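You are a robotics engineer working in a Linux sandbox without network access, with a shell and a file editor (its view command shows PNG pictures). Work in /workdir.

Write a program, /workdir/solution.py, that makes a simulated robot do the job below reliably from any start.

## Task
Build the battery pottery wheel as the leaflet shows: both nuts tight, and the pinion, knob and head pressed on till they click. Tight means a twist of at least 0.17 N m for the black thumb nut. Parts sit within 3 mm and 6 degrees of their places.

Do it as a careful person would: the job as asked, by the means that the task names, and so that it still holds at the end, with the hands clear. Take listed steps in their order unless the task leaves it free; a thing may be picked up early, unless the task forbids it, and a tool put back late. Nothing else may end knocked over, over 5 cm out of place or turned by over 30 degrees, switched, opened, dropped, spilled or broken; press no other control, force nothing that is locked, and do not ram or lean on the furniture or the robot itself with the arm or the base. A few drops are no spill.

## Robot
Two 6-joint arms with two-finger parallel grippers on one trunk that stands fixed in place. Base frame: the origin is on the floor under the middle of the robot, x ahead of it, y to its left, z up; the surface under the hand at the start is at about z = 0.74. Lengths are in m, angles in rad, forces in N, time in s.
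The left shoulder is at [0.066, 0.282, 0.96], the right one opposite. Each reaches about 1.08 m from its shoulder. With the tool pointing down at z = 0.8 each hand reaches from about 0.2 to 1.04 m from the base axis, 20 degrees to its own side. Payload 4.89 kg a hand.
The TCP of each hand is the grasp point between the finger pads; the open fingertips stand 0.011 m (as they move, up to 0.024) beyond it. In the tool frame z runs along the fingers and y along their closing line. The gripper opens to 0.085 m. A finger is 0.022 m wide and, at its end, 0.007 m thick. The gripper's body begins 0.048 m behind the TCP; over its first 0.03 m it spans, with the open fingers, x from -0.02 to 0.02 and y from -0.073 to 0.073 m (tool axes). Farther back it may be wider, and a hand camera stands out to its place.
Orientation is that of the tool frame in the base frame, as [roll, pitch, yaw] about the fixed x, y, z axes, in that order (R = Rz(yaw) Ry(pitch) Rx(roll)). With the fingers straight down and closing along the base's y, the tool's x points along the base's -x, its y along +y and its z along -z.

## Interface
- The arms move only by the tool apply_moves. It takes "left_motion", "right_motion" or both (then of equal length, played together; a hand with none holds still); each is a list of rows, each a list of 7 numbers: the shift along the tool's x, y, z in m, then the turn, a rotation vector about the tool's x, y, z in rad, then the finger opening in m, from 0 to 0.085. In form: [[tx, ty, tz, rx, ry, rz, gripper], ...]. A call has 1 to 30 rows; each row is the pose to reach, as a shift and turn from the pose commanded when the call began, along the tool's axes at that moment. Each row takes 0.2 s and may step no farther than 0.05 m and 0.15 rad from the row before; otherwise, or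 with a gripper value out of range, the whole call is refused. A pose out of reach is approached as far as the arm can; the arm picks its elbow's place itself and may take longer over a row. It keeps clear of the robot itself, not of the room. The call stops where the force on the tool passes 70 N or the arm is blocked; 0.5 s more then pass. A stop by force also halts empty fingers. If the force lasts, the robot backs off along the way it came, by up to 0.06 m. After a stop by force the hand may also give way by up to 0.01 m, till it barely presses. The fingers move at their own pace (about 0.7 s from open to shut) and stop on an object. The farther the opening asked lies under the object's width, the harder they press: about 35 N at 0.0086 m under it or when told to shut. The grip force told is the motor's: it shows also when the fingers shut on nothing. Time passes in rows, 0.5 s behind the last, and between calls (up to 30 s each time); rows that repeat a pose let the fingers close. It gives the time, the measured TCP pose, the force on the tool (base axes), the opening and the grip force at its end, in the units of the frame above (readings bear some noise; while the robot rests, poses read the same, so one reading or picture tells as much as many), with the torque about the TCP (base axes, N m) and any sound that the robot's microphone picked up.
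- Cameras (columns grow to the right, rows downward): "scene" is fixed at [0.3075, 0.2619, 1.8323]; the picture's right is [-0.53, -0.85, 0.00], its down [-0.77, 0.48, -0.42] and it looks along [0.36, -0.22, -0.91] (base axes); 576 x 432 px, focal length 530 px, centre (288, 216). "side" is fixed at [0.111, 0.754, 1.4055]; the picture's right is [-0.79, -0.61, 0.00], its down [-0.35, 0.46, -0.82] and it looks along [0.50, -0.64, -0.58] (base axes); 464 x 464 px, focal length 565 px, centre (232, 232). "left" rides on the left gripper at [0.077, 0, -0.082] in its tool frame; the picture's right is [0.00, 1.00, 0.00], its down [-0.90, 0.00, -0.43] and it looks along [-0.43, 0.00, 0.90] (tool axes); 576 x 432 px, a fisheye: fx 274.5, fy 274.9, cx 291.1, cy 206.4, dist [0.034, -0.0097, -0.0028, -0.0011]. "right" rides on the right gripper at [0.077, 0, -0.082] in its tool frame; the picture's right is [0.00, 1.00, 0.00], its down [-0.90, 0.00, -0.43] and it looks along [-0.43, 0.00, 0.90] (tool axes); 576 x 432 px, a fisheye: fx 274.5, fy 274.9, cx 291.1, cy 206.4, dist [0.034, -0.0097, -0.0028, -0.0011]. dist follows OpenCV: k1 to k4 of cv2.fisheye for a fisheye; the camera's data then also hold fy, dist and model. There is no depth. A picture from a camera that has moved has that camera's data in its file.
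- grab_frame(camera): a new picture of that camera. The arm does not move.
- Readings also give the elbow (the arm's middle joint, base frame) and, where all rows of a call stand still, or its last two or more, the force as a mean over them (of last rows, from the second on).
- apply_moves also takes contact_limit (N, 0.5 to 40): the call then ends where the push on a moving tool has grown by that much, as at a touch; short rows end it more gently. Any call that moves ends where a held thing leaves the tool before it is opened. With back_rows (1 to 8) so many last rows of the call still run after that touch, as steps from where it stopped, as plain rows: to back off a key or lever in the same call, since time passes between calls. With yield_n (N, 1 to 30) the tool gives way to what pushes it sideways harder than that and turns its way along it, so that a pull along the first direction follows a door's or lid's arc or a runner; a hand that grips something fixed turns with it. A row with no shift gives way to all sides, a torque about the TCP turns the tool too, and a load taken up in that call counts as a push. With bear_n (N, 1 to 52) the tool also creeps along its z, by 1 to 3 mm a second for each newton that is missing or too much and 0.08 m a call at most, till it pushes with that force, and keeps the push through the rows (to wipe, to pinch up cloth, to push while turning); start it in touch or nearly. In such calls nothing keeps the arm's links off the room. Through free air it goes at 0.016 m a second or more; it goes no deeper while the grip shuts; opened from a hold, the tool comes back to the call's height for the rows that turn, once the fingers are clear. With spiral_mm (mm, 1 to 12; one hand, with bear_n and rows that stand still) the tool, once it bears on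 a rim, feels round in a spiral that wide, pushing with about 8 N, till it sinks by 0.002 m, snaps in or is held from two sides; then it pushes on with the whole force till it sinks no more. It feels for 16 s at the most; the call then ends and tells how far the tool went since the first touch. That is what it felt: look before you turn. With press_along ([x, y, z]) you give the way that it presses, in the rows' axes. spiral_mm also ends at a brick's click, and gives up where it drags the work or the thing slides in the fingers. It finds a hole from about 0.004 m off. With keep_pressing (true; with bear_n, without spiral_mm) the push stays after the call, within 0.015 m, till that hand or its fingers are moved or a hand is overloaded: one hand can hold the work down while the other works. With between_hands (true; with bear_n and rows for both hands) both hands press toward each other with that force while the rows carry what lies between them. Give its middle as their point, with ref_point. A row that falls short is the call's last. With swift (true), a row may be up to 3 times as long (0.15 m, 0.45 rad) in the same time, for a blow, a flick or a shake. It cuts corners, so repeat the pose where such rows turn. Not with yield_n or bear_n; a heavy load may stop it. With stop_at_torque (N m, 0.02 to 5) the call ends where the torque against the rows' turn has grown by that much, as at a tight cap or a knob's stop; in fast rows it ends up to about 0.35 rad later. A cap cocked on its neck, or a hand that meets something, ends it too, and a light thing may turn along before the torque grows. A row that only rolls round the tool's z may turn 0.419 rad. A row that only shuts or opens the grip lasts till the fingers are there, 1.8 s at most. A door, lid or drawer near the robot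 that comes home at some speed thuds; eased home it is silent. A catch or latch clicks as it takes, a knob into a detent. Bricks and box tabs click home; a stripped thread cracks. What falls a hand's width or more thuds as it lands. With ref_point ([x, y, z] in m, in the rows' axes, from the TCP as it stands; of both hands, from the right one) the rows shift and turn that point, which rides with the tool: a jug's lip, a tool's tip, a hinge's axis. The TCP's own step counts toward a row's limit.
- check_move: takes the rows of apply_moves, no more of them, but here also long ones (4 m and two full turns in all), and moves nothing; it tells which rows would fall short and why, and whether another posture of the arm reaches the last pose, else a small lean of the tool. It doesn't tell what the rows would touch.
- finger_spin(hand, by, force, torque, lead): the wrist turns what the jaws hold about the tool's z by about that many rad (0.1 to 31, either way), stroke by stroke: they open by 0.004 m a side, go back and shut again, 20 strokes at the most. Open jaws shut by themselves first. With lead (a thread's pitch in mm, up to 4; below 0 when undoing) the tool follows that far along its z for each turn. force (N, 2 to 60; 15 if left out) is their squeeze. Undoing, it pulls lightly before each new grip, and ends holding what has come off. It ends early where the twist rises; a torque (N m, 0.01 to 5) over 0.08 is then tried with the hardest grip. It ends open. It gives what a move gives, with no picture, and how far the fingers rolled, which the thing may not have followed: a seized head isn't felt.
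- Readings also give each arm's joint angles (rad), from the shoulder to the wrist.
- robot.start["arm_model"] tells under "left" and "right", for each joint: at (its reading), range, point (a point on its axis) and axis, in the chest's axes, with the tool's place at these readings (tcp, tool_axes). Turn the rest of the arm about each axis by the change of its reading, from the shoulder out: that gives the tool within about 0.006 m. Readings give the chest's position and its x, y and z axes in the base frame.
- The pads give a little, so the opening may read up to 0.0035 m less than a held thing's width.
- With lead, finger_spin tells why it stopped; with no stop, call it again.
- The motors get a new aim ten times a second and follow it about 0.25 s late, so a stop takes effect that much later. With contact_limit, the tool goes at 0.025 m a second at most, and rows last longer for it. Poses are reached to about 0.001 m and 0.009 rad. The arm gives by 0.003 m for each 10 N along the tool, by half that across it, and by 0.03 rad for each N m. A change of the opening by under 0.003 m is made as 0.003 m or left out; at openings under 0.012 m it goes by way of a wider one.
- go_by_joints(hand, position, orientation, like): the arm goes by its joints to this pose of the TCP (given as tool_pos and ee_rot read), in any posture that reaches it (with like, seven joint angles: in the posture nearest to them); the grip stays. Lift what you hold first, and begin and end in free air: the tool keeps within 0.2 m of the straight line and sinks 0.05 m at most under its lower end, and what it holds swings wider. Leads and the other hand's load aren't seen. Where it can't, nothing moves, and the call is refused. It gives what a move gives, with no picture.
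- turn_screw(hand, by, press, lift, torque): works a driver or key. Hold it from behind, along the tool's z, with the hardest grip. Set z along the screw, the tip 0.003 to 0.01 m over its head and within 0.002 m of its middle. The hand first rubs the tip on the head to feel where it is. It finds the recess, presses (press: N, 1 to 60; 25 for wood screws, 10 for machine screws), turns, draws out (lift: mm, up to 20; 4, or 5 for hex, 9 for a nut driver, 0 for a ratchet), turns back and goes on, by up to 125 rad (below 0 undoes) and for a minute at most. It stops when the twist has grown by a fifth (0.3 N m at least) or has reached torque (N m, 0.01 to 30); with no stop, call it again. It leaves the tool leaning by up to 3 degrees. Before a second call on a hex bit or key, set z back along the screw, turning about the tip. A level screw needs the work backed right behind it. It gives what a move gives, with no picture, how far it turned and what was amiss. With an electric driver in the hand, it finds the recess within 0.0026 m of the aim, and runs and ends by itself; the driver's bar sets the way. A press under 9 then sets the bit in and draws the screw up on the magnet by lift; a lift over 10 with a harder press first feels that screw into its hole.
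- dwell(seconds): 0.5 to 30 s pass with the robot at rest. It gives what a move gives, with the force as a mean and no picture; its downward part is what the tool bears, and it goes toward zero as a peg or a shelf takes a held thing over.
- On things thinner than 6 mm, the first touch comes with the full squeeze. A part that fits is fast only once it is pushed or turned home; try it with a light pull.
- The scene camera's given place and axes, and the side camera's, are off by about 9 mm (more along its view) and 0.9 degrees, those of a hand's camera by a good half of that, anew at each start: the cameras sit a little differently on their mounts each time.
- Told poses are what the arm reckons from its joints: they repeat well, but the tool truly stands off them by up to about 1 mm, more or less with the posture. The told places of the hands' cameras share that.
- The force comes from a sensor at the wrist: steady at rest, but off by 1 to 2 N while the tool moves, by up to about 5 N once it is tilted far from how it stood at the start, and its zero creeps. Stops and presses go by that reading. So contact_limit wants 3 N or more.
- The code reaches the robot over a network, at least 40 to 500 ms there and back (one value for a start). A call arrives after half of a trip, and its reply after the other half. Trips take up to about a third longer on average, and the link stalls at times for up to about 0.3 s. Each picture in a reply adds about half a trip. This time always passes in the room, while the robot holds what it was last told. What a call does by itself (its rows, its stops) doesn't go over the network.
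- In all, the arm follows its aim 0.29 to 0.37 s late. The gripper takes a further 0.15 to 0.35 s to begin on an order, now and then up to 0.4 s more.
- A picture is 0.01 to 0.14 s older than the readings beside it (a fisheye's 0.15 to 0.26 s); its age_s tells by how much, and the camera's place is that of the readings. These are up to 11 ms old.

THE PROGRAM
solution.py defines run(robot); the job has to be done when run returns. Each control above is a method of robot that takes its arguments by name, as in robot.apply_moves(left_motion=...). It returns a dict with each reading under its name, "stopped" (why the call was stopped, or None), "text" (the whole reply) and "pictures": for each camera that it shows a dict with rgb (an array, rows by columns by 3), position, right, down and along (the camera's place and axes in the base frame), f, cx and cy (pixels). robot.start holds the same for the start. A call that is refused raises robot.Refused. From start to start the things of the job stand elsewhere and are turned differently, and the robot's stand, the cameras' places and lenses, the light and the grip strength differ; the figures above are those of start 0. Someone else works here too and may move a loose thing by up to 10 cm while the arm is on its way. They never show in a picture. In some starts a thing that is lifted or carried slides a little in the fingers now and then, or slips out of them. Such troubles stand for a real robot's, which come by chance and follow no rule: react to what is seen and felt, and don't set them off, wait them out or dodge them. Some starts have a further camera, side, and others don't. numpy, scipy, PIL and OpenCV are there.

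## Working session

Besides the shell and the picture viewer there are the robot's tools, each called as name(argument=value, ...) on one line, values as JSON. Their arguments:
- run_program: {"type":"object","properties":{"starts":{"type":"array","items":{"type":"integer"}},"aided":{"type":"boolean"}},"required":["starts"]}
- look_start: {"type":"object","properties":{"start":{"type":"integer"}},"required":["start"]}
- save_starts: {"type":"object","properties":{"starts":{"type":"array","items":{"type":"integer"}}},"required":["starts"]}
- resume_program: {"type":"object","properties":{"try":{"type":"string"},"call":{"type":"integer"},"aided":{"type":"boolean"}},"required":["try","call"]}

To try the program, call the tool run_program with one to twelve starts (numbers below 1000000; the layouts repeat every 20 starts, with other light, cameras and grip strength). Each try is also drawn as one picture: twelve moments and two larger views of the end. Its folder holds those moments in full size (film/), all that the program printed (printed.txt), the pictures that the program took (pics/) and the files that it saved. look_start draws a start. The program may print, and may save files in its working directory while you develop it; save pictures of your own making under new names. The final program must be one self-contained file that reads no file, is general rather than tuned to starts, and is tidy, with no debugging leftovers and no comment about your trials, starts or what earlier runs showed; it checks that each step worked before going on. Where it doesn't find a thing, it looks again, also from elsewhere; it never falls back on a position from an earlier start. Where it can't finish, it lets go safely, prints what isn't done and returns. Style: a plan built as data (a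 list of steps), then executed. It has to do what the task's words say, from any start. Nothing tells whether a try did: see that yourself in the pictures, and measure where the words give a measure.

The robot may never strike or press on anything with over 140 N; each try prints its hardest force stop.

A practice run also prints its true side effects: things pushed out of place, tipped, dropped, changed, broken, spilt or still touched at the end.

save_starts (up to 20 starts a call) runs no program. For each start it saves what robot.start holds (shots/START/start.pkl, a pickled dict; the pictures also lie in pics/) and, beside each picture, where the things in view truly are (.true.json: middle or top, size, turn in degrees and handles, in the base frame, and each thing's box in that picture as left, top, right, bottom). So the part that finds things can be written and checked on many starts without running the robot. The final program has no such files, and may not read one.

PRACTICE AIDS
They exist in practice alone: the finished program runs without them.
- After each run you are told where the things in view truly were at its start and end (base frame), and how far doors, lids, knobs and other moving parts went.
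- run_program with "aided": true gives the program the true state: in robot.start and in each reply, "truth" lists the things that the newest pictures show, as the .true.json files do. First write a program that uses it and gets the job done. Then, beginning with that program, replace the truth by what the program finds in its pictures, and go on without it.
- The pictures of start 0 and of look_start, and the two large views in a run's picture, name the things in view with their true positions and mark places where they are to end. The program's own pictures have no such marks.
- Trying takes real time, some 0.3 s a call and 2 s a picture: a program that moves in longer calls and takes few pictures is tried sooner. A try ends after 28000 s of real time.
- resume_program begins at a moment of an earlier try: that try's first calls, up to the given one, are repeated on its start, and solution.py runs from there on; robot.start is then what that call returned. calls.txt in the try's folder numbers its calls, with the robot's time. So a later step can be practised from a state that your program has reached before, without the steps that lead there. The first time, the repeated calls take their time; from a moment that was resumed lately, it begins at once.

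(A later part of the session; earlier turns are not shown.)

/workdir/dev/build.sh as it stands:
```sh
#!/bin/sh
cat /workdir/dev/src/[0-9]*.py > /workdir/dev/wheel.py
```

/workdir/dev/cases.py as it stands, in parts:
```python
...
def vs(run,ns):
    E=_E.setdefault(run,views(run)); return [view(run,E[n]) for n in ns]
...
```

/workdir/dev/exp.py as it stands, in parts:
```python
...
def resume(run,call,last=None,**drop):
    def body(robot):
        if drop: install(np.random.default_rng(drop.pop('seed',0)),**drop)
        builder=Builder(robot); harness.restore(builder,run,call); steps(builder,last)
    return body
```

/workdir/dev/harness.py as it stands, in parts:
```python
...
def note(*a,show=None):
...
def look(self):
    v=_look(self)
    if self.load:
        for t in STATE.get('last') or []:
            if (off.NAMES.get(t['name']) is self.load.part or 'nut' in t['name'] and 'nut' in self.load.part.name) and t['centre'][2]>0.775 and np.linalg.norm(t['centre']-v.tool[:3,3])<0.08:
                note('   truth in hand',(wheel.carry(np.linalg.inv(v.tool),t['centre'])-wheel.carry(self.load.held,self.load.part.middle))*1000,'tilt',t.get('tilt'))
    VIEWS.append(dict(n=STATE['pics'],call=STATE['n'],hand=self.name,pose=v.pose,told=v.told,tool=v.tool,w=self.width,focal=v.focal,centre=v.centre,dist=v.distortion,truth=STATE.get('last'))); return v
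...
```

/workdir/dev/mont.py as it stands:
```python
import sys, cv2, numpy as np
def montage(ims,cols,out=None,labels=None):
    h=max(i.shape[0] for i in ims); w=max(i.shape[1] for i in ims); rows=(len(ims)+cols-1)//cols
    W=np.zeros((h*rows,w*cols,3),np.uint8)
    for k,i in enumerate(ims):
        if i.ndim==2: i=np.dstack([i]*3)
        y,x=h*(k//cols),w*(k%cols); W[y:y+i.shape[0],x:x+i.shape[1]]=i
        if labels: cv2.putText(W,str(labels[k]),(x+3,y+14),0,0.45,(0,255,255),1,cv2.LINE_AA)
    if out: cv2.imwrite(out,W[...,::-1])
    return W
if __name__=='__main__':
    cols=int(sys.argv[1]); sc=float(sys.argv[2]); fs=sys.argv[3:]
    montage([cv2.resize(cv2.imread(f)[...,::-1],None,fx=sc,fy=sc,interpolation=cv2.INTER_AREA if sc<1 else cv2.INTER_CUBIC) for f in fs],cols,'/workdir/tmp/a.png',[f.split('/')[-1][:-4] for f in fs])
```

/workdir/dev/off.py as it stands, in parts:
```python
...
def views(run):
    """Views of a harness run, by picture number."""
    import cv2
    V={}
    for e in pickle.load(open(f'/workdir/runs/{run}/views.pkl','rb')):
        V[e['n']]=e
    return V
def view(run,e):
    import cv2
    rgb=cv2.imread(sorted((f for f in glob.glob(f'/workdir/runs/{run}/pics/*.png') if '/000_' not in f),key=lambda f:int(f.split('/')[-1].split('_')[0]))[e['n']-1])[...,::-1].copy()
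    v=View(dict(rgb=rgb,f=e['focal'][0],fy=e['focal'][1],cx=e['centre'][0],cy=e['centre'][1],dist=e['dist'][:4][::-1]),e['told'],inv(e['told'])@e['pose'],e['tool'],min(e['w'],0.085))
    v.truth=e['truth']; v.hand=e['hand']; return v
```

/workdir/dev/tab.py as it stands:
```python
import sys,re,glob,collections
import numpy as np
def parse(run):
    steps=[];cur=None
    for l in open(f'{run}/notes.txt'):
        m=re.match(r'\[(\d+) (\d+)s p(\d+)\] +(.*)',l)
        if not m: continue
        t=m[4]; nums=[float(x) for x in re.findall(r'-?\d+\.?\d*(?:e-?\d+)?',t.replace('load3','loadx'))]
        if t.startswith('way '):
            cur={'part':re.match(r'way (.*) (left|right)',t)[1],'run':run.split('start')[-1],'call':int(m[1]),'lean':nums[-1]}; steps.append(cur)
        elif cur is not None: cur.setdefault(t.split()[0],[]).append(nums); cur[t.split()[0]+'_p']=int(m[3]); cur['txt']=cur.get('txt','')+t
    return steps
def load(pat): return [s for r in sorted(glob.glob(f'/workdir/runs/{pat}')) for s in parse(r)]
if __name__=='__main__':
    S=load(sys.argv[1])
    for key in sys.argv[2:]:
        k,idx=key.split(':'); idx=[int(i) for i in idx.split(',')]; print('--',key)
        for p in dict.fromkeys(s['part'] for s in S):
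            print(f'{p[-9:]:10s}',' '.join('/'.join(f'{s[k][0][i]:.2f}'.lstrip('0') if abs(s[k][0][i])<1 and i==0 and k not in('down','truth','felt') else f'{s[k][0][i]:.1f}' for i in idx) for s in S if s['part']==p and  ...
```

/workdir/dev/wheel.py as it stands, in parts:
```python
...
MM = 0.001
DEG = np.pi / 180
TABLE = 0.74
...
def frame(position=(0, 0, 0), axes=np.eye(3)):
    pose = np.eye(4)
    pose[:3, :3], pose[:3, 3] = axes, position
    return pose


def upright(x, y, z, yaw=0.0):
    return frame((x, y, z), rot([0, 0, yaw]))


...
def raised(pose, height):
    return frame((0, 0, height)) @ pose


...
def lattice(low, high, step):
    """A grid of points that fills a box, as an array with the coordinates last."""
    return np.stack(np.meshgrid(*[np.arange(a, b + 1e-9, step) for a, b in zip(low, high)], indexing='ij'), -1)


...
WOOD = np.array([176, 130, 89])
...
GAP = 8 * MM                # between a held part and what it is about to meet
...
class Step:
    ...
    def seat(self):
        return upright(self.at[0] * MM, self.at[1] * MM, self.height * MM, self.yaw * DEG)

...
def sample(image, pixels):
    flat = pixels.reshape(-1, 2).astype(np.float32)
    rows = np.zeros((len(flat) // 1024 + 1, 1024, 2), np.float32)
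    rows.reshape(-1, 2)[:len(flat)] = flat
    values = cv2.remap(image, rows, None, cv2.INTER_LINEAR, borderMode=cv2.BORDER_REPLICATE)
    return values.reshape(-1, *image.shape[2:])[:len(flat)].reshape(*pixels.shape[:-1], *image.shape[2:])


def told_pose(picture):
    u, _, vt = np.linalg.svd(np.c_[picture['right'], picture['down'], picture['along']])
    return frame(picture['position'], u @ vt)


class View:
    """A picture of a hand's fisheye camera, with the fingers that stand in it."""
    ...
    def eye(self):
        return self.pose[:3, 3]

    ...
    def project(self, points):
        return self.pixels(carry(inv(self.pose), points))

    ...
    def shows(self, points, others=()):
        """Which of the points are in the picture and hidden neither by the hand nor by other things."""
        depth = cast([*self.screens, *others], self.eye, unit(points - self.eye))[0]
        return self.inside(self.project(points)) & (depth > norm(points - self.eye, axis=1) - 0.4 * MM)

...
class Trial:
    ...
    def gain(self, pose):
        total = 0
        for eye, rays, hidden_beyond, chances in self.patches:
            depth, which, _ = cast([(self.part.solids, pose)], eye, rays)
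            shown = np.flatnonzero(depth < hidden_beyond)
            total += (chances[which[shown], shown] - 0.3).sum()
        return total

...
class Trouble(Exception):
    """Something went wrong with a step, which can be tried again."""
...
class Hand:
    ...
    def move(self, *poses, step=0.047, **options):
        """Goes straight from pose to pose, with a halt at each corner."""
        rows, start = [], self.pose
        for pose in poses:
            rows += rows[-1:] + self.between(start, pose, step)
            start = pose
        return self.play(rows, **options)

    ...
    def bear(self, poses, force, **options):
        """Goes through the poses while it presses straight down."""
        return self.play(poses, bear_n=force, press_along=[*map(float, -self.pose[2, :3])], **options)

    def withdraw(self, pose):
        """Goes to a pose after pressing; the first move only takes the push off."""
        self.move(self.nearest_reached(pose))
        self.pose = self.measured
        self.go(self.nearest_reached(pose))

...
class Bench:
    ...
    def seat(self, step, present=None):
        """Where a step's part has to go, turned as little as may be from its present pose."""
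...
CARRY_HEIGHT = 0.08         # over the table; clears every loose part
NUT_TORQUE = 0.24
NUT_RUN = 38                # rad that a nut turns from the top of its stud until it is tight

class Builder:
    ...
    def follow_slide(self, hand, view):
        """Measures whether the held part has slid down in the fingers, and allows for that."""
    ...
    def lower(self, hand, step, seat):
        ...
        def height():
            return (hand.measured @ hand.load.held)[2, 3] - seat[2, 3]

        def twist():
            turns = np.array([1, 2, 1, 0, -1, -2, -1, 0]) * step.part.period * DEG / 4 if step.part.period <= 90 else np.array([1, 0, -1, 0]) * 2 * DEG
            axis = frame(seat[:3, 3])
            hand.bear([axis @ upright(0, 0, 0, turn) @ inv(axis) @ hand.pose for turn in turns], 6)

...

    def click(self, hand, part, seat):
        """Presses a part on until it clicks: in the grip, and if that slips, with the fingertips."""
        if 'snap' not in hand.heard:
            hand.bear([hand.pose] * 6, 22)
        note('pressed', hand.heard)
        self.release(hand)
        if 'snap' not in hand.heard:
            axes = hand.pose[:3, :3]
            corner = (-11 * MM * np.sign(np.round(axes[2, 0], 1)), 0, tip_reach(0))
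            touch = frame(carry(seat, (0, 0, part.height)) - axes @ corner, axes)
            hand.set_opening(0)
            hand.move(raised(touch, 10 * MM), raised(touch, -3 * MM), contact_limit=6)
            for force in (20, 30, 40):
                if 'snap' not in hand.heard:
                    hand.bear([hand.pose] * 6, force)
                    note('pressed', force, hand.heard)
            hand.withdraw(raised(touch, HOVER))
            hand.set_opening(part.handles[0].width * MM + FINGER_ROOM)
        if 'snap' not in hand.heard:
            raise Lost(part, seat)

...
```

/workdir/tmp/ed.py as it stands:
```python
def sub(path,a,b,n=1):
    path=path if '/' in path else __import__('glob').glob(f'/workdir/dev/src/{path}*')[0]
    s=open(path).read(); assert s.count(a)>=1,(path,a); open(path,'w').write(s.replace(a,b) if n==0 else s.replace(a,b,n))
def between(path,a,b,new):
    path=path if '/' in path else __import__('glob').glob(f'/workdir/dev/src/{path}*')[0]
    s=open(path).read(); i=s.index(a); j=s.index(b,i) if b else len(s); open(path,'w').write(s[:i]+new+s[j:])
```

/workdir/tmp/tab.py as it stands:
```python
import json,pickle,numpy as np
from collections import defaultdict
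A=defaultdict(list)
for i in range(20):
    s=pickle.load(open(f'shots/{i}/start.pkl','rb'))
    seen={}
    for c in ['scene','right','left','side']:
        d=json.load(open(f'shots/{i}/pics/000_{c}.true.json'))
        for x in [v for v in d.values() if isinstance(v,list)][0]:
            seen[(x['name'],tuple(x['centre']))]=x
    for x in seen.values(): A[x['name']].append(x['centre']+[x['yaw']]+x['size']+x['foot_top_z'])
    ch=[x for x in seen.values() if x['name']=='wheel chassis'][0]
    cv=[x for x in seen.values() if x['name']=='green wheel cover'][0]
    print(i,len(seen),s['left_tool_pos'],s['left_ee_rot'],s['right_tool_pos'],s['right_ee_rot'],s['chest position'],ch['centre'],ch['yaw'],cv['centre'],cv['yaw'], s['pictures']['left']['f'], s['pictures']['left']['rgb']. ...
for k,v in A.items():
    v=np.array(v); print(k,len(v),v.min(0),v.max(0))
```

```bash
cd /workdir; cat > tmp/t2.py <<'E'
import sys; sys.path.insert(0,'/workdir/dev')
from tab import *
S=load(sys.argv[1])
for name in sys.argv[2:]:
    print('--',name); seen=collections.Counter()
    out=[]
    for s in S:
        if name in s['part'] and 'down' in s:
            seen[s['run']]+=1
            if seen[s['run']]>3: continue
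            out.append(f"{s['run']}:{s['down'][0][2]:.1f}"+''.join(f">{f[2]:.1f}" for f in s.get('felt',[]))+('S' if 'snap' in s['txt'] else '')+('!' if 'TROUBLE' in s['txt'] else '')+(' L%.0f'%np.degrees(s['lean']) if s['lean']>0.01 else ''))
    print(' | '.join(out))
E
python tmp/t2.py '01[125]*' control battery motor pinion bearing sleeve idler spindle cover knob nut pan head post arm
```

```text
-- control
0:0.4 | 5:-0.2 L8 | 9:3.3>-0.4 | 0:0.3 | 13:-0.3 | 17:-0.2 | 3:-0.2 | 21:-0.1 | 22:-0.2 | 23:0.0 | 25:-0.1 L8 | 28:0.2 | 30:0.2 | 31:-0.3 | 34:0.2
-- battery
0:1.8 | 5:-0.6 | 9:-0.1 | 0:-0.1 L8 | 13:3.6>0.2 L8 | 17:-0.3 | 3:-0.1 | 21:-0.1 | 22:-0.3 | 23:-0.3 | 25:-0.3 | 28:-0.1 | 30:-0.1 | 31:-0.1 | 34:0.1
-- motor
0:4.6>-0.0 | 5:0.2 | 9:0.1 | 0:14.1>14.1>14.1>14.8! | 0:4.9>1.0 | 21:0.2 | 22:-0.0 | 23:-0.0 | 25:0.0 | 28:6.4>-0.1 | 30:0.2 | 31:-0.2 | 34:0.3
-- pinion
0:1.1S | 5:6.1>-0.1S | 9:7.1>6.9>6.9>1.4S | 21:6.2>-0.2S | 22:6.9>0.1S | 23:6.4>6.2>6.2>1.0S | 25:0.9S | 28:7.5>7.0>7.0>6.6>1.5S | 30:6.6>6.4>6.4>0.9S | 31:6.9>6.6>6.6>6.0>-0.2S | 34:6.4>1.1S
-- bearing
0:0.1 | 5:0.1 | 9:-0.2 | 0:0.1 | 13:0.4 | 17:-0.1 | 3:-0.5! | 21:-0.3 | 22:-0.3 | 23:0.1 | 25:0.3 | 28:29.3>28.1>28.1>-0.5 | 30:0.2 | 31:0.1 | 34:0.0
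-- sleeve
5:-0.1 | 9:40.1>32.9>32.9>-0.1 | 3:0.1 | 21:-0.3 | 22:40.4>33.3>33.3>-0.4 | 23:-0.2 | 25:-0.2 | 28:-0.4 | 30:0.1 | 31:-0.0 | 34:-0.4
-- idler
5:-0.1 | 9:-0.1 | 21:11.1>-0.4 | 22:12.0>5.4>5.4>-0.3 | 23:11.8>-0.2 | 25:-0.1 | 28:12.0>0.1 | 30:-0.4 | 31:-0.2 | 34:-0.4
-- spindle
5:-0.2 | 9:-0.3 | 21:-0.1 L8 | 22:-0.0 | 23:-0.2 | 25:-0.1 | 28:-0.4 | 30:-0.1 | 31:-0.1 | 34:-0.2
-- cover
5:0.1 | 9:0.5 | 13:0.7 | 21:5.4>5.3>5.3>5.2>-0.1 L16 | 22:0.6 | 23:0.1 | 25:0.3 | 28:0.3 | 30:-0.0 | 31:0.3 | 34:7.4>7.1>7.1>3.8>-1.4
-- knob
5:0.8S | 9:5.7>0.4S | 13:5.8>5.5>5.5>-0.6S | 21:5.7>4.8>4.8>0.0S | 22:0.4S | 23:6.1>6.0>6.0>-0.5S | 25:0.7S | 28:6.9>6.3>6.3>0.7S | 30:5.9>0.7S | 31:5.6>-0.2S | 34:6.3>0.4S
-- nut
5:6.3! | 9:6.0 | 9:6.6 | 13:6.6 | 21:6.5 | 21:6.5 | 22:6.3 | 22:6.2 | 23:6.3 | 23:6.3 | 25:6.2 | 25:6.6 | 28:5.9 | 28:6.3 | 30:6.3 | 30:6.6 | 31:6.2 | 31:6.5 | 34:6.4 | 34:6.4
-- pan
9:0.3 | 13:0.5 | 21:0.5 L8 | 22:0.2 | 23:0.5 | 25:0.2! | 28:0.4 | 30:0.7 | 31:0.1 | 34:0.5
-- head
9:7.1>6.3>6.3>3.5S | 21:7.0>6.3>6.3>6.3! | 21:6.7>6.2>6.2>4.2S | 22:7.1>5.9>5.9>4.8! | 22:6.9>5.9>5.9>4.3! | 22:6.5>5.6>5.6>5.4! | 23:6.6>5.8>5.8>7.3! | 23:6.6>6.0>6.0>5.8! | 23:6.8>5.8>5.8>5.5! | 25:5.5>5.4>5.4>4.2S | 28:7.0>6.4>6.4>6.1! | 28:6.8>5.9>5.9>6.8! | 28:6.9>5.7>5.7>6.1! | 30:6.9>5.1>5.1>4.6! | 30:7.4>6.0>6.0>4.9! | 30:6.9>5.8>5.8>4.9! | 31:7.1>6.3>6.3>6.9! | 31:6.6>6.0>6.0>4.1S | 34:6.7>6.0>6.0>4.9! | 34:6.8>6.0>6.0>6.4! | 34:7.0>5.2>5.2>5.2!
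-- post
9:0.4 | 13:0.2 | 21:0.4 | 25:0.4 | 30:0.2 | 31:0.1
-- arm
9:0.3! | 13:0.3 | 21:0.1 | 25:0.2 | 30:0.6 | 31:0.2
```

```bash
cd /workdir; for r in runs/009_* runs/008_* runs/010_*; do [ -f $r/notes.txt ] || continue; echo "$r: $(awk '/way wheel head/{f=1} /way guide post/{f=0} f' $r/notes.txt | grep -E ' down| felt| press|TROUB|click' | sed 's/^\[[^]]*\] //' | tr '\n' ' ' | sed 's/  */ /g' | cut -c1-260)"; done; grep -A7 "^\[254 " runs/015_start23/calls.log | head -5 | cut -c1-420
```

```text
runs/009_start10: down [ 1.1 -0.2 4.7 -1.7 -1.7 0.4] felt [-1.7 -2. 2. 0.3 0.3 -9.6] pressed 22 snap 
runs/009_start3: down [-0. -0.5 5.7 -3.6 0.4 0.4] felt [ -1.4 -3.2 4.9 20.6 -13.5 -0.4] pressed 22 snap 
runs/009_start4: 
runs/009_start5: down [ 0.3 0.4 5.4 -0.9 -3.5 1. ] felt [ -1.2 -0.9 5.3 9.1 -13.4 1.1] pressed 22 snap 
runs/009_start6: 
runs/009_start7: down [ 0.1 0.2 5.6 -6.9 5.3 0.7] felt [ -1.3 4.1 3.9 -15.9 -7.6 -18.4] pressed 22 snap 
runs/009_start8: down [ 0.4 -0. 6.1 -5.9 4.4 -0.2] felt [ -1.5 -0.9 5.6 -7.1 -16.9 2.9] pressed 22 snap 
runs/009_start9: down [ 0.8 0. 7.1 -3.1 0.1 -0.1] felt [ 3.5 1.3 5.1 -2. -6.9 -28.1] pressed 22 pressed 27 
runs/008_start1: 
runs/008_start2: 
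runs/008_start4: 
runs/008_start7: 
[254 770.6] apply_moves right {'right_motion': 7, 'contact_limit': 8} p=[0.7262, 0.0756, 0.8607] F=[-0.4, -0.5, 2.5] M=[0.0, -0.03, 0.0] w=0.0556 g=33.5 ["stopped in row 6 (right hand): the force on the tool changed by as much as was asked; the commanded pose now lies on the row's line, as far along as the tool got"] ['stopped in row 6 (right hand)']
[255 772.1] apply_moves right {'right_motion': 4, 'bear_n': 12, 'press_along': [0.001999998666666933, 0.001592649731182057, 0.9999967317307429]} p=[0.7261, 0.0758, 0.8599] F=[-1.0, -2.0, 10.9] M=[0.01, -0.08, 0.01] w=0.0556 g=33.6 [] []
[257 779.3] apply_moves right {'right_motion': 3, 'bear_n': 12, 'press_along': [0.005430966382747324, 0.003110980895100374, 0.9999804130091847], 'spiral_mm': 3} p=[0.7267, 0.0727, 0.8614] F=[-1.0, 1.3, 1.9] M=[0.06, -0.04, -0.01] w=0.0556 g=34.0 ['the right tool went since the first touch: [0.0006, -0.0031, 0.0013]', 'stopped in row 3 (right hand): it sank and bears again, or is held from two sides; the commanded pos
[258 780.2] apply_moves right {'right_motion': 1} p=[0.7266, 0.0722, 0.8691] F=[-0.4, -0.5, -0.4] M=[0.06, -0.07, -0.01] w=0.0556 g=33.7 [] []
[259 781.1] apply_moves right {'right_motion': 1} p=[0.7268, 0.0726, 0.8711] F=[0.1, -0.8, -0.9] M=[0.11, 0.02, -0.01] w=0.0556 g=33.4 [] []
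```

```bash
cd /workdir; for s in 21 25 30 31; do echo "== $s"; awk '/way wheel head/{f=1} /way guide post/{f=0} f' runs/015_start$s/notes.txt | grep -E ' down| felt| press|TROUB|placed|found' | tail -7 | cut -c1-110; done; python - <<'E'
import sys; sys.path.insert(0,'dev')
from mont import montage
import cv2,glob
fs=sorted(glob.glob('runs/015_start23/ov/*wheelhead.jpg'))[:5]
montage([cv2.imread(f)[...,::-1] for f in fs],5,'tmp/a.png')
E
```

```text
== 21
[425 1544s p154] put down [866.3 41.6 741.2] 0.15
[439 1566s p158] down [ 0.3 -0.1 6.7 -2. -0.6 1.1]
[440 1568s p158] felt [ 0.5 0. 6.2 0.1 -1.2 1.1]
[441 1568s p159] felt [ 0.5 0. 6.2 0.1 -1.2 1.1]
[442 1586s p159] felt [ -0.4 -0.3 4.2 13.3 -53.2 18.7]
[443 1588s p159] pressed snap
[447 1593s p160] placed 0.53 0.59 [ 0.4 -0.3 0. 0. 0. 0. ]
== 25
[279 915s p91] down [-0. -0.8 5.5 5.9 -4.2 -1. ]
[280 917s p91] felt [ 0.2 -0.6 5.4 1.9 -8.2 -1. ]
[281 917s p92] felt [ 0.2 -0.6 5.4 1.9 -8.2 -1. ]
[282 934s p92] felt [-1.6 -3.4 4.2 8.9 3.8 8. ]
[283 936s p92] pressed snap
[287 939s p93] placed 0.53 0.58 [-0.1 -0.3 0. 0. 0. 0. ]
== 30
[351 1069s p108] put down [ 697.8 -287.8 739.8] 0.28
[366 1094s p112] down [1. 0.2 5.7 1.6 0.2 0. ]
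[367 1096s p112] felt [ 1.1 0.1 4.6 2.6 -3.8 1. ]
[368 1096s p113] felt [ 1.1 0.1 4.6 2.6 -3.8 1. ]
[369 1111s p113] felt [ 0.5 0.9 3.8 23.7 14.3 3.9]
[370 1113s p113] pressed snap
[374 1117s p114] placed 0.60 0.65 [-0.4 0.5 0. 0. 0. 0. ]
== 31
[263 837s p85] put down [ 770.2 -113.5 740.3] 0.42
[277 857s p89] down [-0.1 0. 6.6 5.8 0.5 -0.3]
[278 858s p89] felt [-0.1 -0.5 6. 4.8 -1.3 -0.3]
[279 858s p90] felt [-0.1 -0.5 6. 4.8 -1.3 -0.3]
[280 876s p90] felt [ 1.4 -1.1 4.1 3.8 7.4 -0.3]
[281 878s p90] pressed snap
[285 882s p91] placed 0.35 0.39 [ 0.2 -0.7 0. 0. 0. -0. ]
```

View /workdir/tmp/a.png

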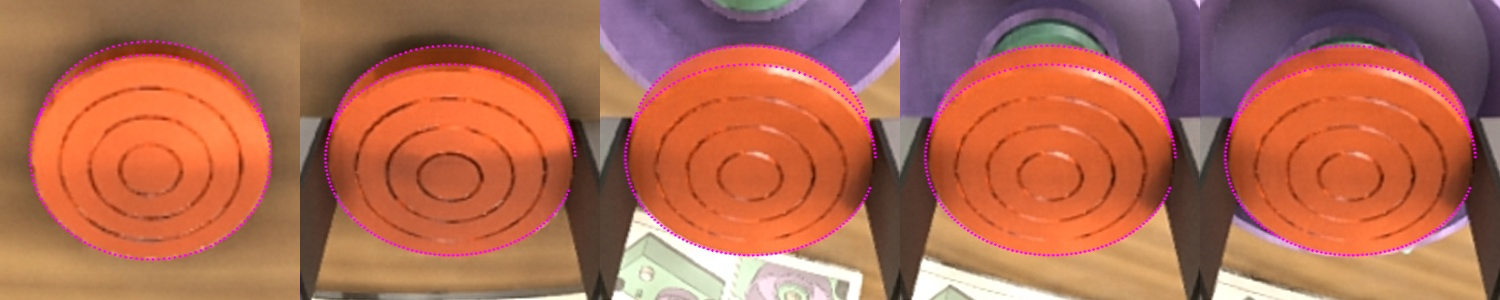

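```bash
cd /workdir; python - <<'E'
import sys; sys.path.insert(0,'tmp')
from ed import *
between('70','''        def twist():''','''    def click(self''','''        def press(force, **options):
            hand.bear([hand.pose] * (6 if force > 12 else 4), force, **options)

        def twist():
            reach = 2 * DEG if part.keyed else (part.period or 30) * DEG / 2
            axis = frame(seat[:3, 3])
            hand.bear([axis @ upright(0, 0, 0, share * reach) @ inv(axis) @ hand.pose
                       for share in (0.5, 1, 0.5, 0, -0.5, -1, -0.5, 0)], 6)

        part = step.part
        if not hand.move(raised(seat, -6 * MM) @ inv(hand.load.held), contact_limit=8, step=3 * MM):
            raise Trouble(f'the {part.name} met nothing in its place')
        note('down', inv(seat) @ hand.measured @ hand.load.held)
        remedies = [lambda: press(12), lambda: self.follow_slide(hand, hand.look()), twist,
                    lambda: press(PUSH_FIT if step.finish == 'click' else 12), lambda: press(12, spiral_mm=3)]
        for remedy in remedies:
            if height() > step.slack:
                remedy()
                note('felt', inv(seat) @ hand.measured @ hand.load.held, hand.heard)
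        if height() > (step.rise - GAP - 2 * MM if step.finish == 'click' else step.slack):
            hand.withdraw(raised(hand.measured, step.rise - height()))
            raise Trouble(f'the {part.name} did not go in')

''')
sub('70',"hand.bear([hand.pose] * 6, 22)","hand.bear([hand.pose] * 6, PUSH_FIT)")
sub('70',"NUT_TORQUE = 0.24\n","PUSH_FIT = 22               # N; with much more, a part slides in the fingers\nNUT_TORQUE = 0.24\n")
E
sh dev/build.sh; for s in 22 23 28 34; do python -c "
import pickle; print($s, sorted(pickle.load(open('runs/015_start$s/ck.pkl','rb')))[8:22])"; grep -E "way (wheel head|speed knob)" runs/015_start$s/notes.txt | cut -c1-40| head -3| tr '\n' ' '; echo; done
cat > solution.py <<'E'
import sys; sys.path.insert(0,'/workdir/dev')
import harness, exp
def run(robot): harness.run(robot, exp.resume('015_start23', 243, 'wheel head'))
E
```

```text
22 [130, 148, 163, 180, 200, 217, 235, 253, 268, 289, 310, 331, 352, 373]
[180 351s p61] way speed knob left 4.93  [200 393s p68] way speed knob left 4.95  [268 823s p88] way wheel head right 6.10 
23 [125, 141, 157, 175, 193, 211, 228, 243, 264, 285, 306, 327, 348, 369]
[175 329s p60] way speed knob left 4.82  [243 753s p81] way wheel head right 6.35 [264 790s p86] way wheel head right 6.35 
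28 [134, 151, 167, 184, 203, 221, 238, 254, 275, 296, 318, 339, 360, 381]
[184 363s p61] way speed knob left 4.86  [254 790s p82] way wheel head right 6.22 [275 837s p87] way wheel head right 6.22 
34 [125, 140, 156, 177, 194, 212, 229, 244, 265, 286, 307, 328, 350, 372]
[177 345s p60] way speed knob left 4.88  [244 770s p80] way wheel head right 6.50 [265 822s p85] way wheel head right 6.37 
```

resume_program(try="015_start23", call=243, aided=true)

```text
start 23: the program ran to its end; ended at 789 s after 24 calls; force stops 0; side effects: none; picture: runs/016_start23/film.png
truly, at the start (base frame, m): wheel chassis middle [0.725, 0.042, 0.776], turned -93.0 degrees; battery pack middle [0.678, 0.383, 0.749], turned -9.0 degrees; blue speed control middle [0.608, 0.236, 0.77], turned 95.0 degrees; motor middle [0.763, 0.197, 0.758], turned 106.0 degrees; black spacer sleeve middle [0.655, 0.193, 0.754], turned -89.0 degrees; brass thrust bearing middle [0.874, 0.099, 0.744], turned 80.0 degrees; yellow idler gear middle [0.535, -0.045, 0.748], turned 92.0 degrees; spindle gear middle [0.688, -0.255, 0.763], turned -123.0 degrees; green wheel cover middle [0.855, 0.409, 0.775], turned 43.0 degrees; purple slip pan middle [0.802, -0.271, 0.753], turned 86.0 degrees; teal guide post middle [0.562, -0.346, 0.771], turned 97.0 degrees; teal guide arm middle [0.56, -0.131, 0.747], turned -8.0 degrees; red pinion middle [0.552, 0.311, 0.748], turned -135.0 degrees; black thumb nut middle [0.623, -0.246, 0.746], turned -5.0 degrees; black thumb nut middle [0.618, -0.071, 0.746], turned 149.0 degrees; white speed knob middle [0.522, 0.072, 0.748], turned 152.0 degrees
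truly, at the end (base frame, m): wheel chassis middle [0.725, 0.041, 0.776], turned -93.0 degrees; battery pack middle [0.689, 0.033, 0.765], turned -93.0 degrees; blue speed control middle [0.691, -0.02, 0.786], turned 87.0 degrees; motor middle [0.747, 0.012, 0.774], turned 13.0 degrees; black spacer sleeve middle [0.741, 0.038, 0.77], turned -136.0 degrees; brass thrust bearing middle [0.727, 0.076, 0.779], turned 4.0 degrees; yellow idler gear middle [0.742, 0.038, 0.792], turned 56.0 degrees; spindle gear middle [0.727, 0.076, 0.807], turned -96.0 degrees; green wheel cover middle [0.725, 0.04, 0.786], turned -93.0 degrees; purple slip pan middle [0.726, 0.075, 0.818], turned 113.0 degrees; teal guide post middle [0.562, -0.346, 0.771], turned 97.0 degrees; teal guide arm middle [0.56, -0.131, 0.747], turned -8.0 degrees; red pinion middle [0.747, 0.012, 0.792], turned 156.0 degrees; black thumb nut middle [0.765, -0.042, 0.811], turned -10.0 degrees; black thumb nut middle [0.684, 0.123, 0.811], turned 147.0 degrees; white speed knob middle [0.691, -0.02, 0.816], turned 164.0 degrees
sim 789.3 real 88 cpu 4 pics 87
```

```bash
cd /workdir; cut -c1-110 runs/016_start23/notes.txt; sed -n '/contact_limit.: 8/,$p' runs/016_start23/calls.log | sed "s/'press_along[^]]*]//; s/apply_moves//" | cut -c1-170
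```

```text
[243 0s p81] way wheel head right 6.35 0
[245 756s p82] see wheel head 0.59 [1. 1. 0. 0. 0. 0.]
[248 761s p83] held 0 0.0556 [ -0.4  0.5 31.9 -2.1 -3140.2  1.9]
[250 764s p84] load 0.50 0.36 0.50 0.34 0.22 -0.13
[250 764s p84] chassis 0.45 [-0.2 0.2 0. 0. 0. 3.8]
[252 766s p85] load 0.44 0.36 0.44 0.34 0.11 -2.64
[252 766s p85] chassis 0.37 [ 0.2 -0. 0. 0. 0. -2.3]
[252 766s p85] onto [-0.2 -0. 0. 0. 0. -0. ]
[254 770s p85] down [ 0.1 -0.3 5.6 -0.4 3.4 -1.1]
[255 772s p85] felt [ 0.5 -0.2 4.7 -2.4 -0.6 -1.1] 
[256 772s p86] load 0.49 0.30 0.49 0.30 0.05697 -6.49
[256 772s p86] felt [ 0.5 -0.2 4.7 -2.4 -0.6 -1.1] 
[257 774s p86] felt [ 0.3 -0.1 4.7 -0.4 -0.6 -2.1] 
[258 776s p86] felt [ 0.7 -0.2 0. -3.4 -5.6 -1.1] snap
[258 776s p86] pressed snap
[262 780s p87] chassis 0.32 [-0.1 0.3 0. 0. 0. -3.1]
[262 780s p87] placed 0.47 0.52 [ 0.3 0. 0. 0. 0. -0. ]
[253 768.3]  right {'right_motion': 1, 'contact_limit': 8} p=[0.7259, 0.0755, 0.8654] F=[-0.4, -0.2, 0.1] M=[0.01, -0.07, 0.01] w=0.0556 g=33.9 [] []
[254 770.1]  right {'right_motion': 7, 'contact_limit': 8} p=[0.7264, 0.0753, 0.8592] F=[-0.6, -0.8, -0.3] M=[0.07, -0.09, 0.01] w=0.0556 g=33.6 ["stopped in row 6 (right
[255 771.6]  right {'right_motion': 4, 'bear_n': 12, } p=[0.7265, 0.0756, 0.8583] F=[-1.8, -2.2, 12.8] M=[0.05, 0.03, 0.01] w=0.0556 g=34.4 [] []
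[257 774.3]  right {'right_motion': 8, 'bear_n': 6, } p=[0.7263, 0.0755, 0.8583] F=[-1.1, -1.5, 5.8] M=[0.02, 0.02, -0.04] w=0.0556 g=33.9 [] []
[258 776.2]  right {'right_motion': 6, 'bear_n': 22, } p=[0.7265, 0.0756, 0.8536] F=[-2.8, -2.7, 20.1] M=[-0.03, -0.04, 0.0] w=0.0556 g=33.4 ['heard: snap'] ['heard']
[259 778.0]  right {'right_motion': 1} p=[0.7264, 0.0754, 0.8537] F=[-0.6, -0.7, 0.4] M=[0.12, -0.1, -0.01] w=0.0672 g=0.1 [] []
[260 778.9]  right {'right_motion': 1} p=[0.7256, 0.0756, 0.8717] F=[-0.1, 0.0, -0.1] M=[-0.02, -0.01, -0.02] w=0.0672 g=0.0 [] []
[261 779.8]  right {'right_motion': 1} p=[0.7264, 0.0757, 0.8831] F=[0.3, -0.7, -0.5] M=[0.1, 0.02, -0.03] w=0.0672 g=0.1 [] []
[263 781.8]  right {'right_motion': 1} p=[0.7263, 0.0758, 0.8831] F=[-0.1, -0.8, -0.1] M=[0.1, -0.04, -0.02] w=0.0792 g=0.0 [] []
[264 782.9]  right {'right_motion': 2} p=[0.7253, 0.0755, 0.9336] F=[0.0, -0.9, -0.1] M=[0.12, 0.01, 0.0] w=0.0792 g=0.1 [] []
[265 783.8]  right {'right_motion': 1} p=[0.7261, 0.0767, 0.9336] F=[-0.6, -0.2, -0.1] M=[0.01, -0.09, 0.0] w=0.0792 g=0.1 [] []
[266 784.8]  left {'left_motion': 1} p=[0.3806, 0.56, 1.0017] F=[0.0, 0.1, 0.3] M=[-0.03, 0.0, 0.01] w=0.0381 g=0.0 [] []
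[267 789.3]  right {'right_motion': 19} p=[0.3779, -0.5575, 1.0006] F=[-0.2, -0.5, 0.1] M=[0.06, -0.03, 0.0] w=0.0792 g=0.0 [] []
```

```bash
cd /workdir; grep -n -E "TROUBLE|found|relay|gone|put down|traces|way |see " runs/015_start21/notes.txt | awk -F'[][ ]' '$2>30' | grep -v -E "way|see" | sed 's/^[0-9]*://; s/\[ */[/g; s/  */ /g; s/\. / /g' | cut -c1-200; grep -E "left the tool|thud" runs/015_start*/calls.log | sed "s/'press_along[^]]*]//; s/apply_moves//" | cut -c1-150
```

```text
[37 115s p17] traces thrust bearing [545.3 -477.3 744 ] 0.0005974 [560.3 -438.3 744 ] 0.00239
[37 115s p17] traces idler gear [796.9 57.7 833.3] 0 [685.2 243.8 811 ] 1.195e-11 [789.4 243.8 781.2] 0 [886.2 -470.9 766.3] 2.253e-06 [543.8 -232.7 758.9] 0.000148 [543.8 -277.3 744 ] 0.0004251
[37 115s p17] traces slip pan [752.2 -508.1 744 ] 0.0152 [610.8 -508.1 758.9] 0.01002 [945.8 -188 758.9] 0.65
[43 159s p20] traces slip pan [945.3 -184.4 764 ] 0.57
[43 159s p20] found slip pan 0.57 [945.8 -184.3 740 -0 0 2585.4] lean 1.708e-06 | err [-1.2 1.7 0.5] tilt 0
[123 315s p48] traces thrust bearing [700.1 147 781.2] 0 [796.9 57.7 818.4] 0.0002244 [692.7 243.8 818.4] 0 [893.7 -470.9 744 ] 0.003015 [841.6 -470.9 751.4] 0.003185 [543.8 -470.9 751.4] 0.01157
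[123 315s p48] traces idler gear [796.9 57.7 825.9] 0 [796.9 132.1 803.6] 0 [722.4 236.3 818.4] 0 [886.2 -478.3 744 ] 5.799e-08 [543.8 -478.3 758.9] 0 [588.4 -485.8 744 ] 0
[130 362s p51] traces thrust bearing [704.3 148.1 780 ] 0 [710.3 88.1 819 ] 0 [611.3 160.1 744 ] 0.72 [746.3 280.1 759 ] 5.968e-05 [653.3 -49.9 756 ] 0.005969
[137 389s p54] traces thrust bearing [612.4 162 747 ] 0.57
[137 389s p54] found thrust bearing 0.57 [611.3 160.9 740 -0 0 -2973.5] lean 1.909e-06 | err [-0.7 -0.1 0.5] tilt 0
[137 389s p54] traces idler gear [794.3 85.1 834 ] 0 [680.3 55.1 786 ] 0 [692.3 235.1 834 ] 0 [656.3 -49.9 765 ] 0.007914 [659.3 -16.9 783 ] 1.208e-18 [611.3 163.1 765 ] 0.02314
[144 434s p57] traces idler gear [603.3 168.1 771 ] 0.0001854 [651.3 201.1 747 ] 0
[191 541s p75] traces idler gear [796.9 57.7 833.3] 1.004e-16 [796.9 132.1 803.6] 0 [737.3 176.8 788.7] 0.0004829 [543.8 -478.3 758.9] 7.974e-11 [886.2 -470.9 766.3] 0 [543.8 -545.3 751.4] 4.195e-05
[198 588s p78] traces idler gear [737.3 190.2 789 ] 4.421e-05 [749.3 178.2 759 ] 7.885e-06 [749.3 193.2 759 ] 0 [656.3 -49.8 765 ] 0.001909 [677.3 10.2 750 ] 0 [539.3 103.2 765 ] 0
[215 646s p86] traces idler gear [796.9 72.6 833.3] 1.413e-144 [796.9 94.9 803.6] 0 [752.2 184.2 766.3] 0.0007825 [543.8 -418.8 758.9] 3.473e-06 [551.2 -225.2 744 ] 9.234e-05 [551.2 -98.7 744 ] 0.0003
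[233 708s p94] traces idler gear [796.9 72.6 833.3] 6.293e-09 [737.3 176.8 788.7] 0.001266 [752.2 191.7 758.9] 0.0008192 [551.2 -232.7 744 ] 0.0001251 [558.7 -426.2 744 ] 0.0005717 [655.4 -76.3 744 ] 
[239 751s p97] traces idler gear [651.6 -74.8 744 ] 0.28 [645.6 -113.8 744 ] 0
[239 751s p97] found idler gear 0.28 [653.4 -74.6 740.1 -0 -0 -2460.3] lean 8.538e-07 | err [-1.6 1.4 0.2] tilt 0
[278 858s p108] TROUBLE the cover is not where it should be
[287 875s p111] traces cover [934.9 500.9 755.2] 0.76
[294 900s p114] traces cover [935.1 501.2 755.2] 0.76
[294 900s p114] found cover 0.76 [966.6 499 740 -0 0 -3070.1] lean 1.479e-06 | err [-0.4 -0 0 ] tilt 0
[300 921s p116] TROUBLE the cover is not where it should be
[309 939s p119] traces cover [942.9 498.2 755.2] 0.73
[316 964s p122] traces cover [937.6 508.1 766.5] 0.74
[316 964s p122] found cover 0.74 [979.9 505.6 740 -0 0 -3104.6] lean 0 | err [-1.1 -0.4 0 ] tilt 0
[423 1537s p154] TROUBLE the wheel head did not go in
[425 1544s p154] put down [866.3 41.6 741.2] 0.15
[469 1637s p167] TROUBLE the guide arm is not where it should be
[478 1654s p170] traces guide arm [771.1 92.9 833.2] 0.003057 [765.5 126.3 810.9] 0.02779 [849.1 -102.2 744 ] 0.75 [860.2 -74.3 749.6] 0.28
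[485 1692s p173] traces guide arm [862 -75.1 749.6] 0.71 [850.8 -97.4 744 ] 0.72
[485 1692s p173] found guide arm 0.72 [863.2 -67.2 740 -0 0 -1971.3] lean 1.708e-06 | err [-0.6 1 0 ] tilt 0
runs/015_start21/calls.log:[300 921.4]  left {'left_motion': 21} p=[0.9968, 0.496, 0.9085] F=[-1.6, -0.5, -1.5] M=[0.1, -0.26, -0.03] w=0.0 g=17.5 ['s
runs/015_start21/calls.log:[469 1636.9]  right {'right_motion': 22} p=[0.8596, -0.0694, 0.8671] F=[0.5, 0.6, -1.0] M=[-0.1, 0.07, 0.03] w=0.0 g=18.4 [
runs/015_start30/calls.log:[315 968.2]  right {'right_motion': 22} p=[0.6974, -0.2755, 0.8891] F=[-0.6, 0.4, -1.3] M=[-0.07, -0.1, 0.05] w=0.0 g=20.1 
```

```bash
cd /workdir; head -24 runs/015_start21/notes.txt | cut -c1-100 | sed 's/  */ /g'; python - <<'E'
import sys; sys.path.insert(0,'dev')
from cases import *
V=vs('015_start21',[3,4,10,11])
for v in vs('015_start21',range(1,15)): print(v.hand,v.gain.round(2),end='; ')
montage([v.rgb for v in V],2,'tmp/a.png')
E
```

```text
[9 14s p4] found leaflet 0.58 [1105.1 102.9 740. 0. 0. -79.4]
[9 14s p4] found chassis 0.20 [ 740.9 155. 740. -0. -0. -1582.3]
[15 34s p7] calibrated left 0.52 [ -1.9 0.6 -12. -3.2 -3.5 -4. ] 0.0008194
[24 51s p11] found chassis 0.23 [ 735.9 146.3 740. 0. 0. -1570. ]
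[30 69s p14] calibrated right 0.52 [-0.6 -1.5 -8.9 -6.6 -3.7 5.7] -0.0008907
[30 69s p14] found leaflet 0.58 [1108.3 95.1 740. 0. 0. -72.1]
[30 69s p14] found guide arm 0.77 [ 859.5 -69.1 740. -0. -0. -1942.8]
[30 69s p14] found thumb nut 0.72 [625.8 40.8 740. 0. 0. 0. ]
[30 69s p14] found guide post 0.54 [571. 300.2 740. 0. 0. 0. ]
[30 69s p14] found battery pack 0.52 [ 613.1 418.7 740. -0. -0. -1849.9]
[30 69s p14] found spacer sleeve 0.51 [673. 8.1 740. 0. 0. 0. ]
[30 69s p14] found cover 0.51 [965.6 498.7 740. 0. 0. 68.8]
[30 69s p14] found speed control 0.48 [ 761.6 337.3 740. 0. 0. -317.3]
[30 69s p14] found thumb nut 0.43 [726.6 -62.2 740. 0. 0. 0. ]
[30 69s p14] found speed knob 0.43 [747.1 282.1 740. 0. 0. 0. ]
[30 69s p14] found motor 0.38 [677.2 345.2 740. 0. 0. 0. ]
[30 69s p14] found pinion 0.33 [898.2 129.6 740. 0. 0. 322.4]
[30 69s p14] found spindle gear 0.32 [ 779.3 -311.9 740. 0. 0. 109.2]
[30 69s p14] found wheel head 0.25 [866.4 41.6 740. 0. 0. 0. ]
[30 69s p14] traces thrust bearing [685.2 243.8 803.6] 9.635e-48 [796.9 57.7 818.4] 4.391e-95 [796.9
[37 115s p17] traces thrust bearing [ 545.3 -477.3 744. ] 0.0005974 [ 560.3 -438.3 744. ] 0.00239
[37 115s p17] traces idler gear [796.9 57.7 833.3] 0 [685.2 243.8 811. ] 1.195e-11 [789.4 243.8 781.
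[37 115s p17] traces slip pan [ 752.2 -508.1 744. ] 0.0152 [ 610.8 -508.1 758.9] 0.01002 [ 945.8 -18
[43 159s p20] traces slip pan [ 945.3 -184.4 764. ] 0.57
left [1.37 1.48 1.45]; left [1.34 1.45 1.43]; left [1.22 1.31 1.28]; left [1.27 1.36 1.31]; left [1.04 1.12 1.09]; left [1.32 1.42 1.37]; left [1.11 1.19 1.16]; right [1.31 1.25 1.34]; right [1.44 1.51 1.38]; right [1.43 1.45 1.3 ]; right [1.29 1.22 1.33]; right [1.41 1.42 1.33]; right [0.97 0.98 0.94]; right [1.41 1.42 1.35]; 
```

View /workdir/tmp/a.png

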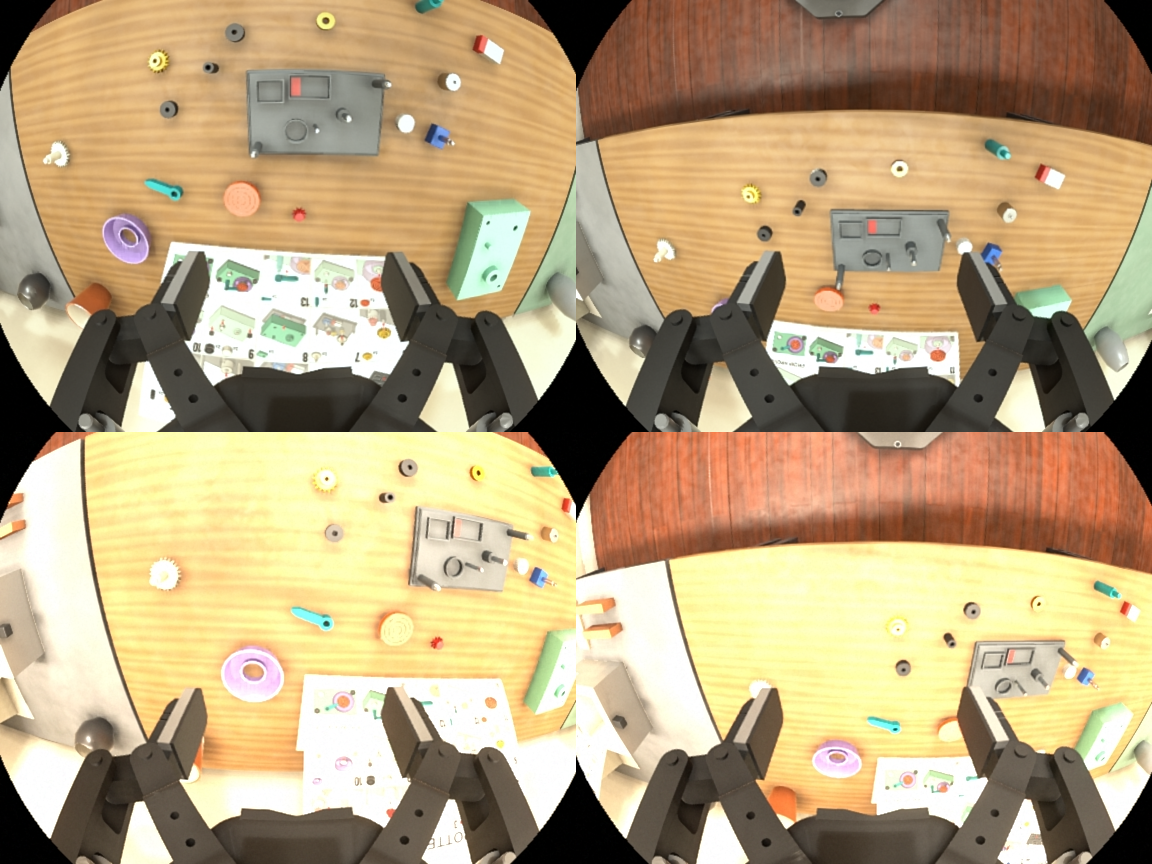

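save_starts(starts=[40,41,42,43,44,45,46,47,48,49,50,51,52,53,54,55,56,57,58,59])

```text
shots/40: start.pkl, pics/000_scene.true.json, pics/000_right.true.json, pics/000_left.true.json, pics/000_side.true.json
shots/41: start.pkl, pics/000_scene.true.json, pics/000_right.true.json, pics/000_left.true.json, pics/000_side.true.json
shots/42: start.pkl, pics/000_scene.true.json, pics/000_right.true.json, pics/000_left.true.json, pics/000_side.true.json
shots/43: start.pkl, pics/000_scene.true.json, pics/000_right.true.json, pics/000_left.true.json, pics/000_side.true.json
shots/44: start.pkl, pics/000_scene.true.json, pics/000_right.true.json, pics/000_left.true.json, pics/000_side.true.json
shots/45: start.pkl, pics/000_scene.true.json, pics/000_right.true.json, pics/000_left.true.json, pics/000_side.true.json
shots/46: start.pkl, pics/000_scene.true.json, pics/000_right.true.json, pics/000_left.true.json, pics/000_side.true.json
shots/47: start.pkl, pics/000_scene.true.json, pics/000_right.true.json, pics/000_left.true.json, pics/000_side.true.json
shots/48: start.pkl, pics/000_scene.true.json, pics/000_right.true.json, pics/000_left.true.json, pics/000_side.true.json
shots/49: start.pkl, pics/000_scene.true.json, pics/000_right.true.json, pics/000_left.true.json, pics/000_side.true.json
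shots/50: start.pkl, pics/000_scene.true.json, pics/000_right.true.json, pics/000_left.true.json, pics/000_side.true.json
shots/51: start.pkl, pics/000_scene.true.json, pics/000_right.true.json, pics/000_left.true.json, pics/000_side.true.json
shots/52: start.pkl, pics/000_scene.true.json, pics/000_right.true.json, pics/000_left.true.json, pics/000_side.true.json
shots/53: start.pkl, pics/000_scene.true.json, pics/000_right.true.json, pics/000_left.true.json, pics/000_side.true.json
shots/54: start.pkl, pics/000_scene.true.json, pics/000_right.true.json, pics/000_left.true.json, pics/000_side.true.json
shots/55: start.pkl, pics/000_scene.true.json, pics/000_right.true.json, pics/000_left.true.json, pics/000_side.true.json
shots/56: start.pkl, pics/000_scene.true.json, pics/000_right.true.json, pics/000_left.true.json, pics/000_side.true.json
shots/57: start.pkl, pics/000_scene.true.json, pics/000_right.true.json, pics/000_left.true.json, pics/000_side.true.json
shots/58: start.pkl, pics/000_scene.true.json, pics/000_right.true.json, pics/000_left.true.json, pics/000_side.true.json
shots/59: start.pkl, pics/000_scene.true.json, pics/000_right.true.json, pics/000_left.true.json, pics/000_side.true.json
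```

```bash
cd /workdir; python - <<'E'
import sys; sys.path.insert(0,'dev')
from off import *
ims=[];lab=[];rows=[]
cells=lattice((0.6,-0.45,TABLE),(0.9,0.45,TABLE),0.01).reshape(-1,3)
for k in [*range(20),*range(40,60)]:
    s=pickle.load(open(f'shots/{k}/start.pkl','rb'))
    for h in ('left','right'):
        p=s['pictures'][h]; T=frame(s[h+'_tool_pos'],Rotation.from_euler('xyz',s[h+'_ee_rot']).as_matrix())
        v=View(p,told_pose(p),np.eye(4),T,0.085); ok=v.shows(cells)
        c=np.median(sample(v.rgb,v.project(cells[ok])),axis=0)
        rows.append((c[1],k,h[0],c,v.gain*WOOD,v.rgb))
rows.sort(key=lambda r:r[0])
for r in rows[:5]+rows[38:41]+rows[-12:]: print(r[1],r[2],r[3],r[4].round())
print(np.array([r[0] for r in rows]).astype(int))
sel=rows[:4]+rows[-4:]
montage([cv2.resize(r[5],None,fx=0.5,fy=0.5,interpolation=cv2.INTER_AREA) for r in sel],4,'tmp/a.png',[f'{r[1]}{r[2]}' for r in sel])
for k in (21,22,23,25,28,30,31,34):
    E=views(f'015_start{k}'); print(k,[np.median(sample(v.rgb,v.project(cells[v.shows(cells)])),axis=0) for v in (view(f'015_start{k}',E[n]) for n in (3,10))])
E
```

```text
18 r [136. 101.  66.] [137. 101.  65.]
14 l [143. 108.  75.] [145. 110.  77.]
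8 l [159. 114.  74.] [159. 114.  75.]
59 r [160. 115.  74.] [162. 116.  73.]
56 r [166. 119.  75.] [166. 120.  76.]
14 r [173. 138.  98.] [171. 135.  96.]
47 r [178. 138.  93.] [180. 141.  94.]
56 l [193. 138.  88.] [195. 140.  88.]
52 l [184. 155. 113.] [139.  97.  77.]
43 l [205. 156. 104.] [208. 157. 103.]
54 l [205. 158. 104.] [202. 152. 101.]
9 r [219. 159. 105.] [220. 160. 105.]
53 r [197. 161. 113.] [192. 156. 106.]
57 l [212. 161. 108.] [220. 165. 108.]
52 r [217. 166. 117.] [217. 166. 114.]
17 l [215. 167. 119.] [219. 169. 120.]
55 l [222. 173. 114.] [224. 174. 114.]
45 r [235. 175. 118.] [237. 175. 115.]
55 r [234. 178. 121.] [230. 174. 115.]
6 l [240. 181. 116.] [239. 182. 116.]
[101 108 114 115 119 120 120 122 125 125 127 127 128 128 128 132 132 133 133 133 133 134 134 134 134 134 135 135 135 136 136 136 137 137 137 138 138 138 138 138 138 139
 140 140 140 140 140 141 141 142 142 143 143 143 144 147 149 149 149 151 151 152 152 153 153 153 154 154 155 156 158 159 161 161 166 167 173 175 178 181]
21 [array([213., 170., 117.]), array([255., 240., 158.])]
22 [array([195., 155., 109.]), array([172., 131.,  86.])]
23 [array([180., 139.,  97.]), array([227., 178., 126.])]
25 [array([155., 118.,  78.]), array([140., 109.,  74.])]
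28 [array([158., 118.,  78.]), array([150., 114.,  78.])]
30 [array([164., 124.,  82.]), array([110.,  85.,  56.])]
31 [array([163., 119.,  80.]), array([198., 135.,  87.])]
34 [array([185., 154., 116.]), array([196., 156., 115.])]
```

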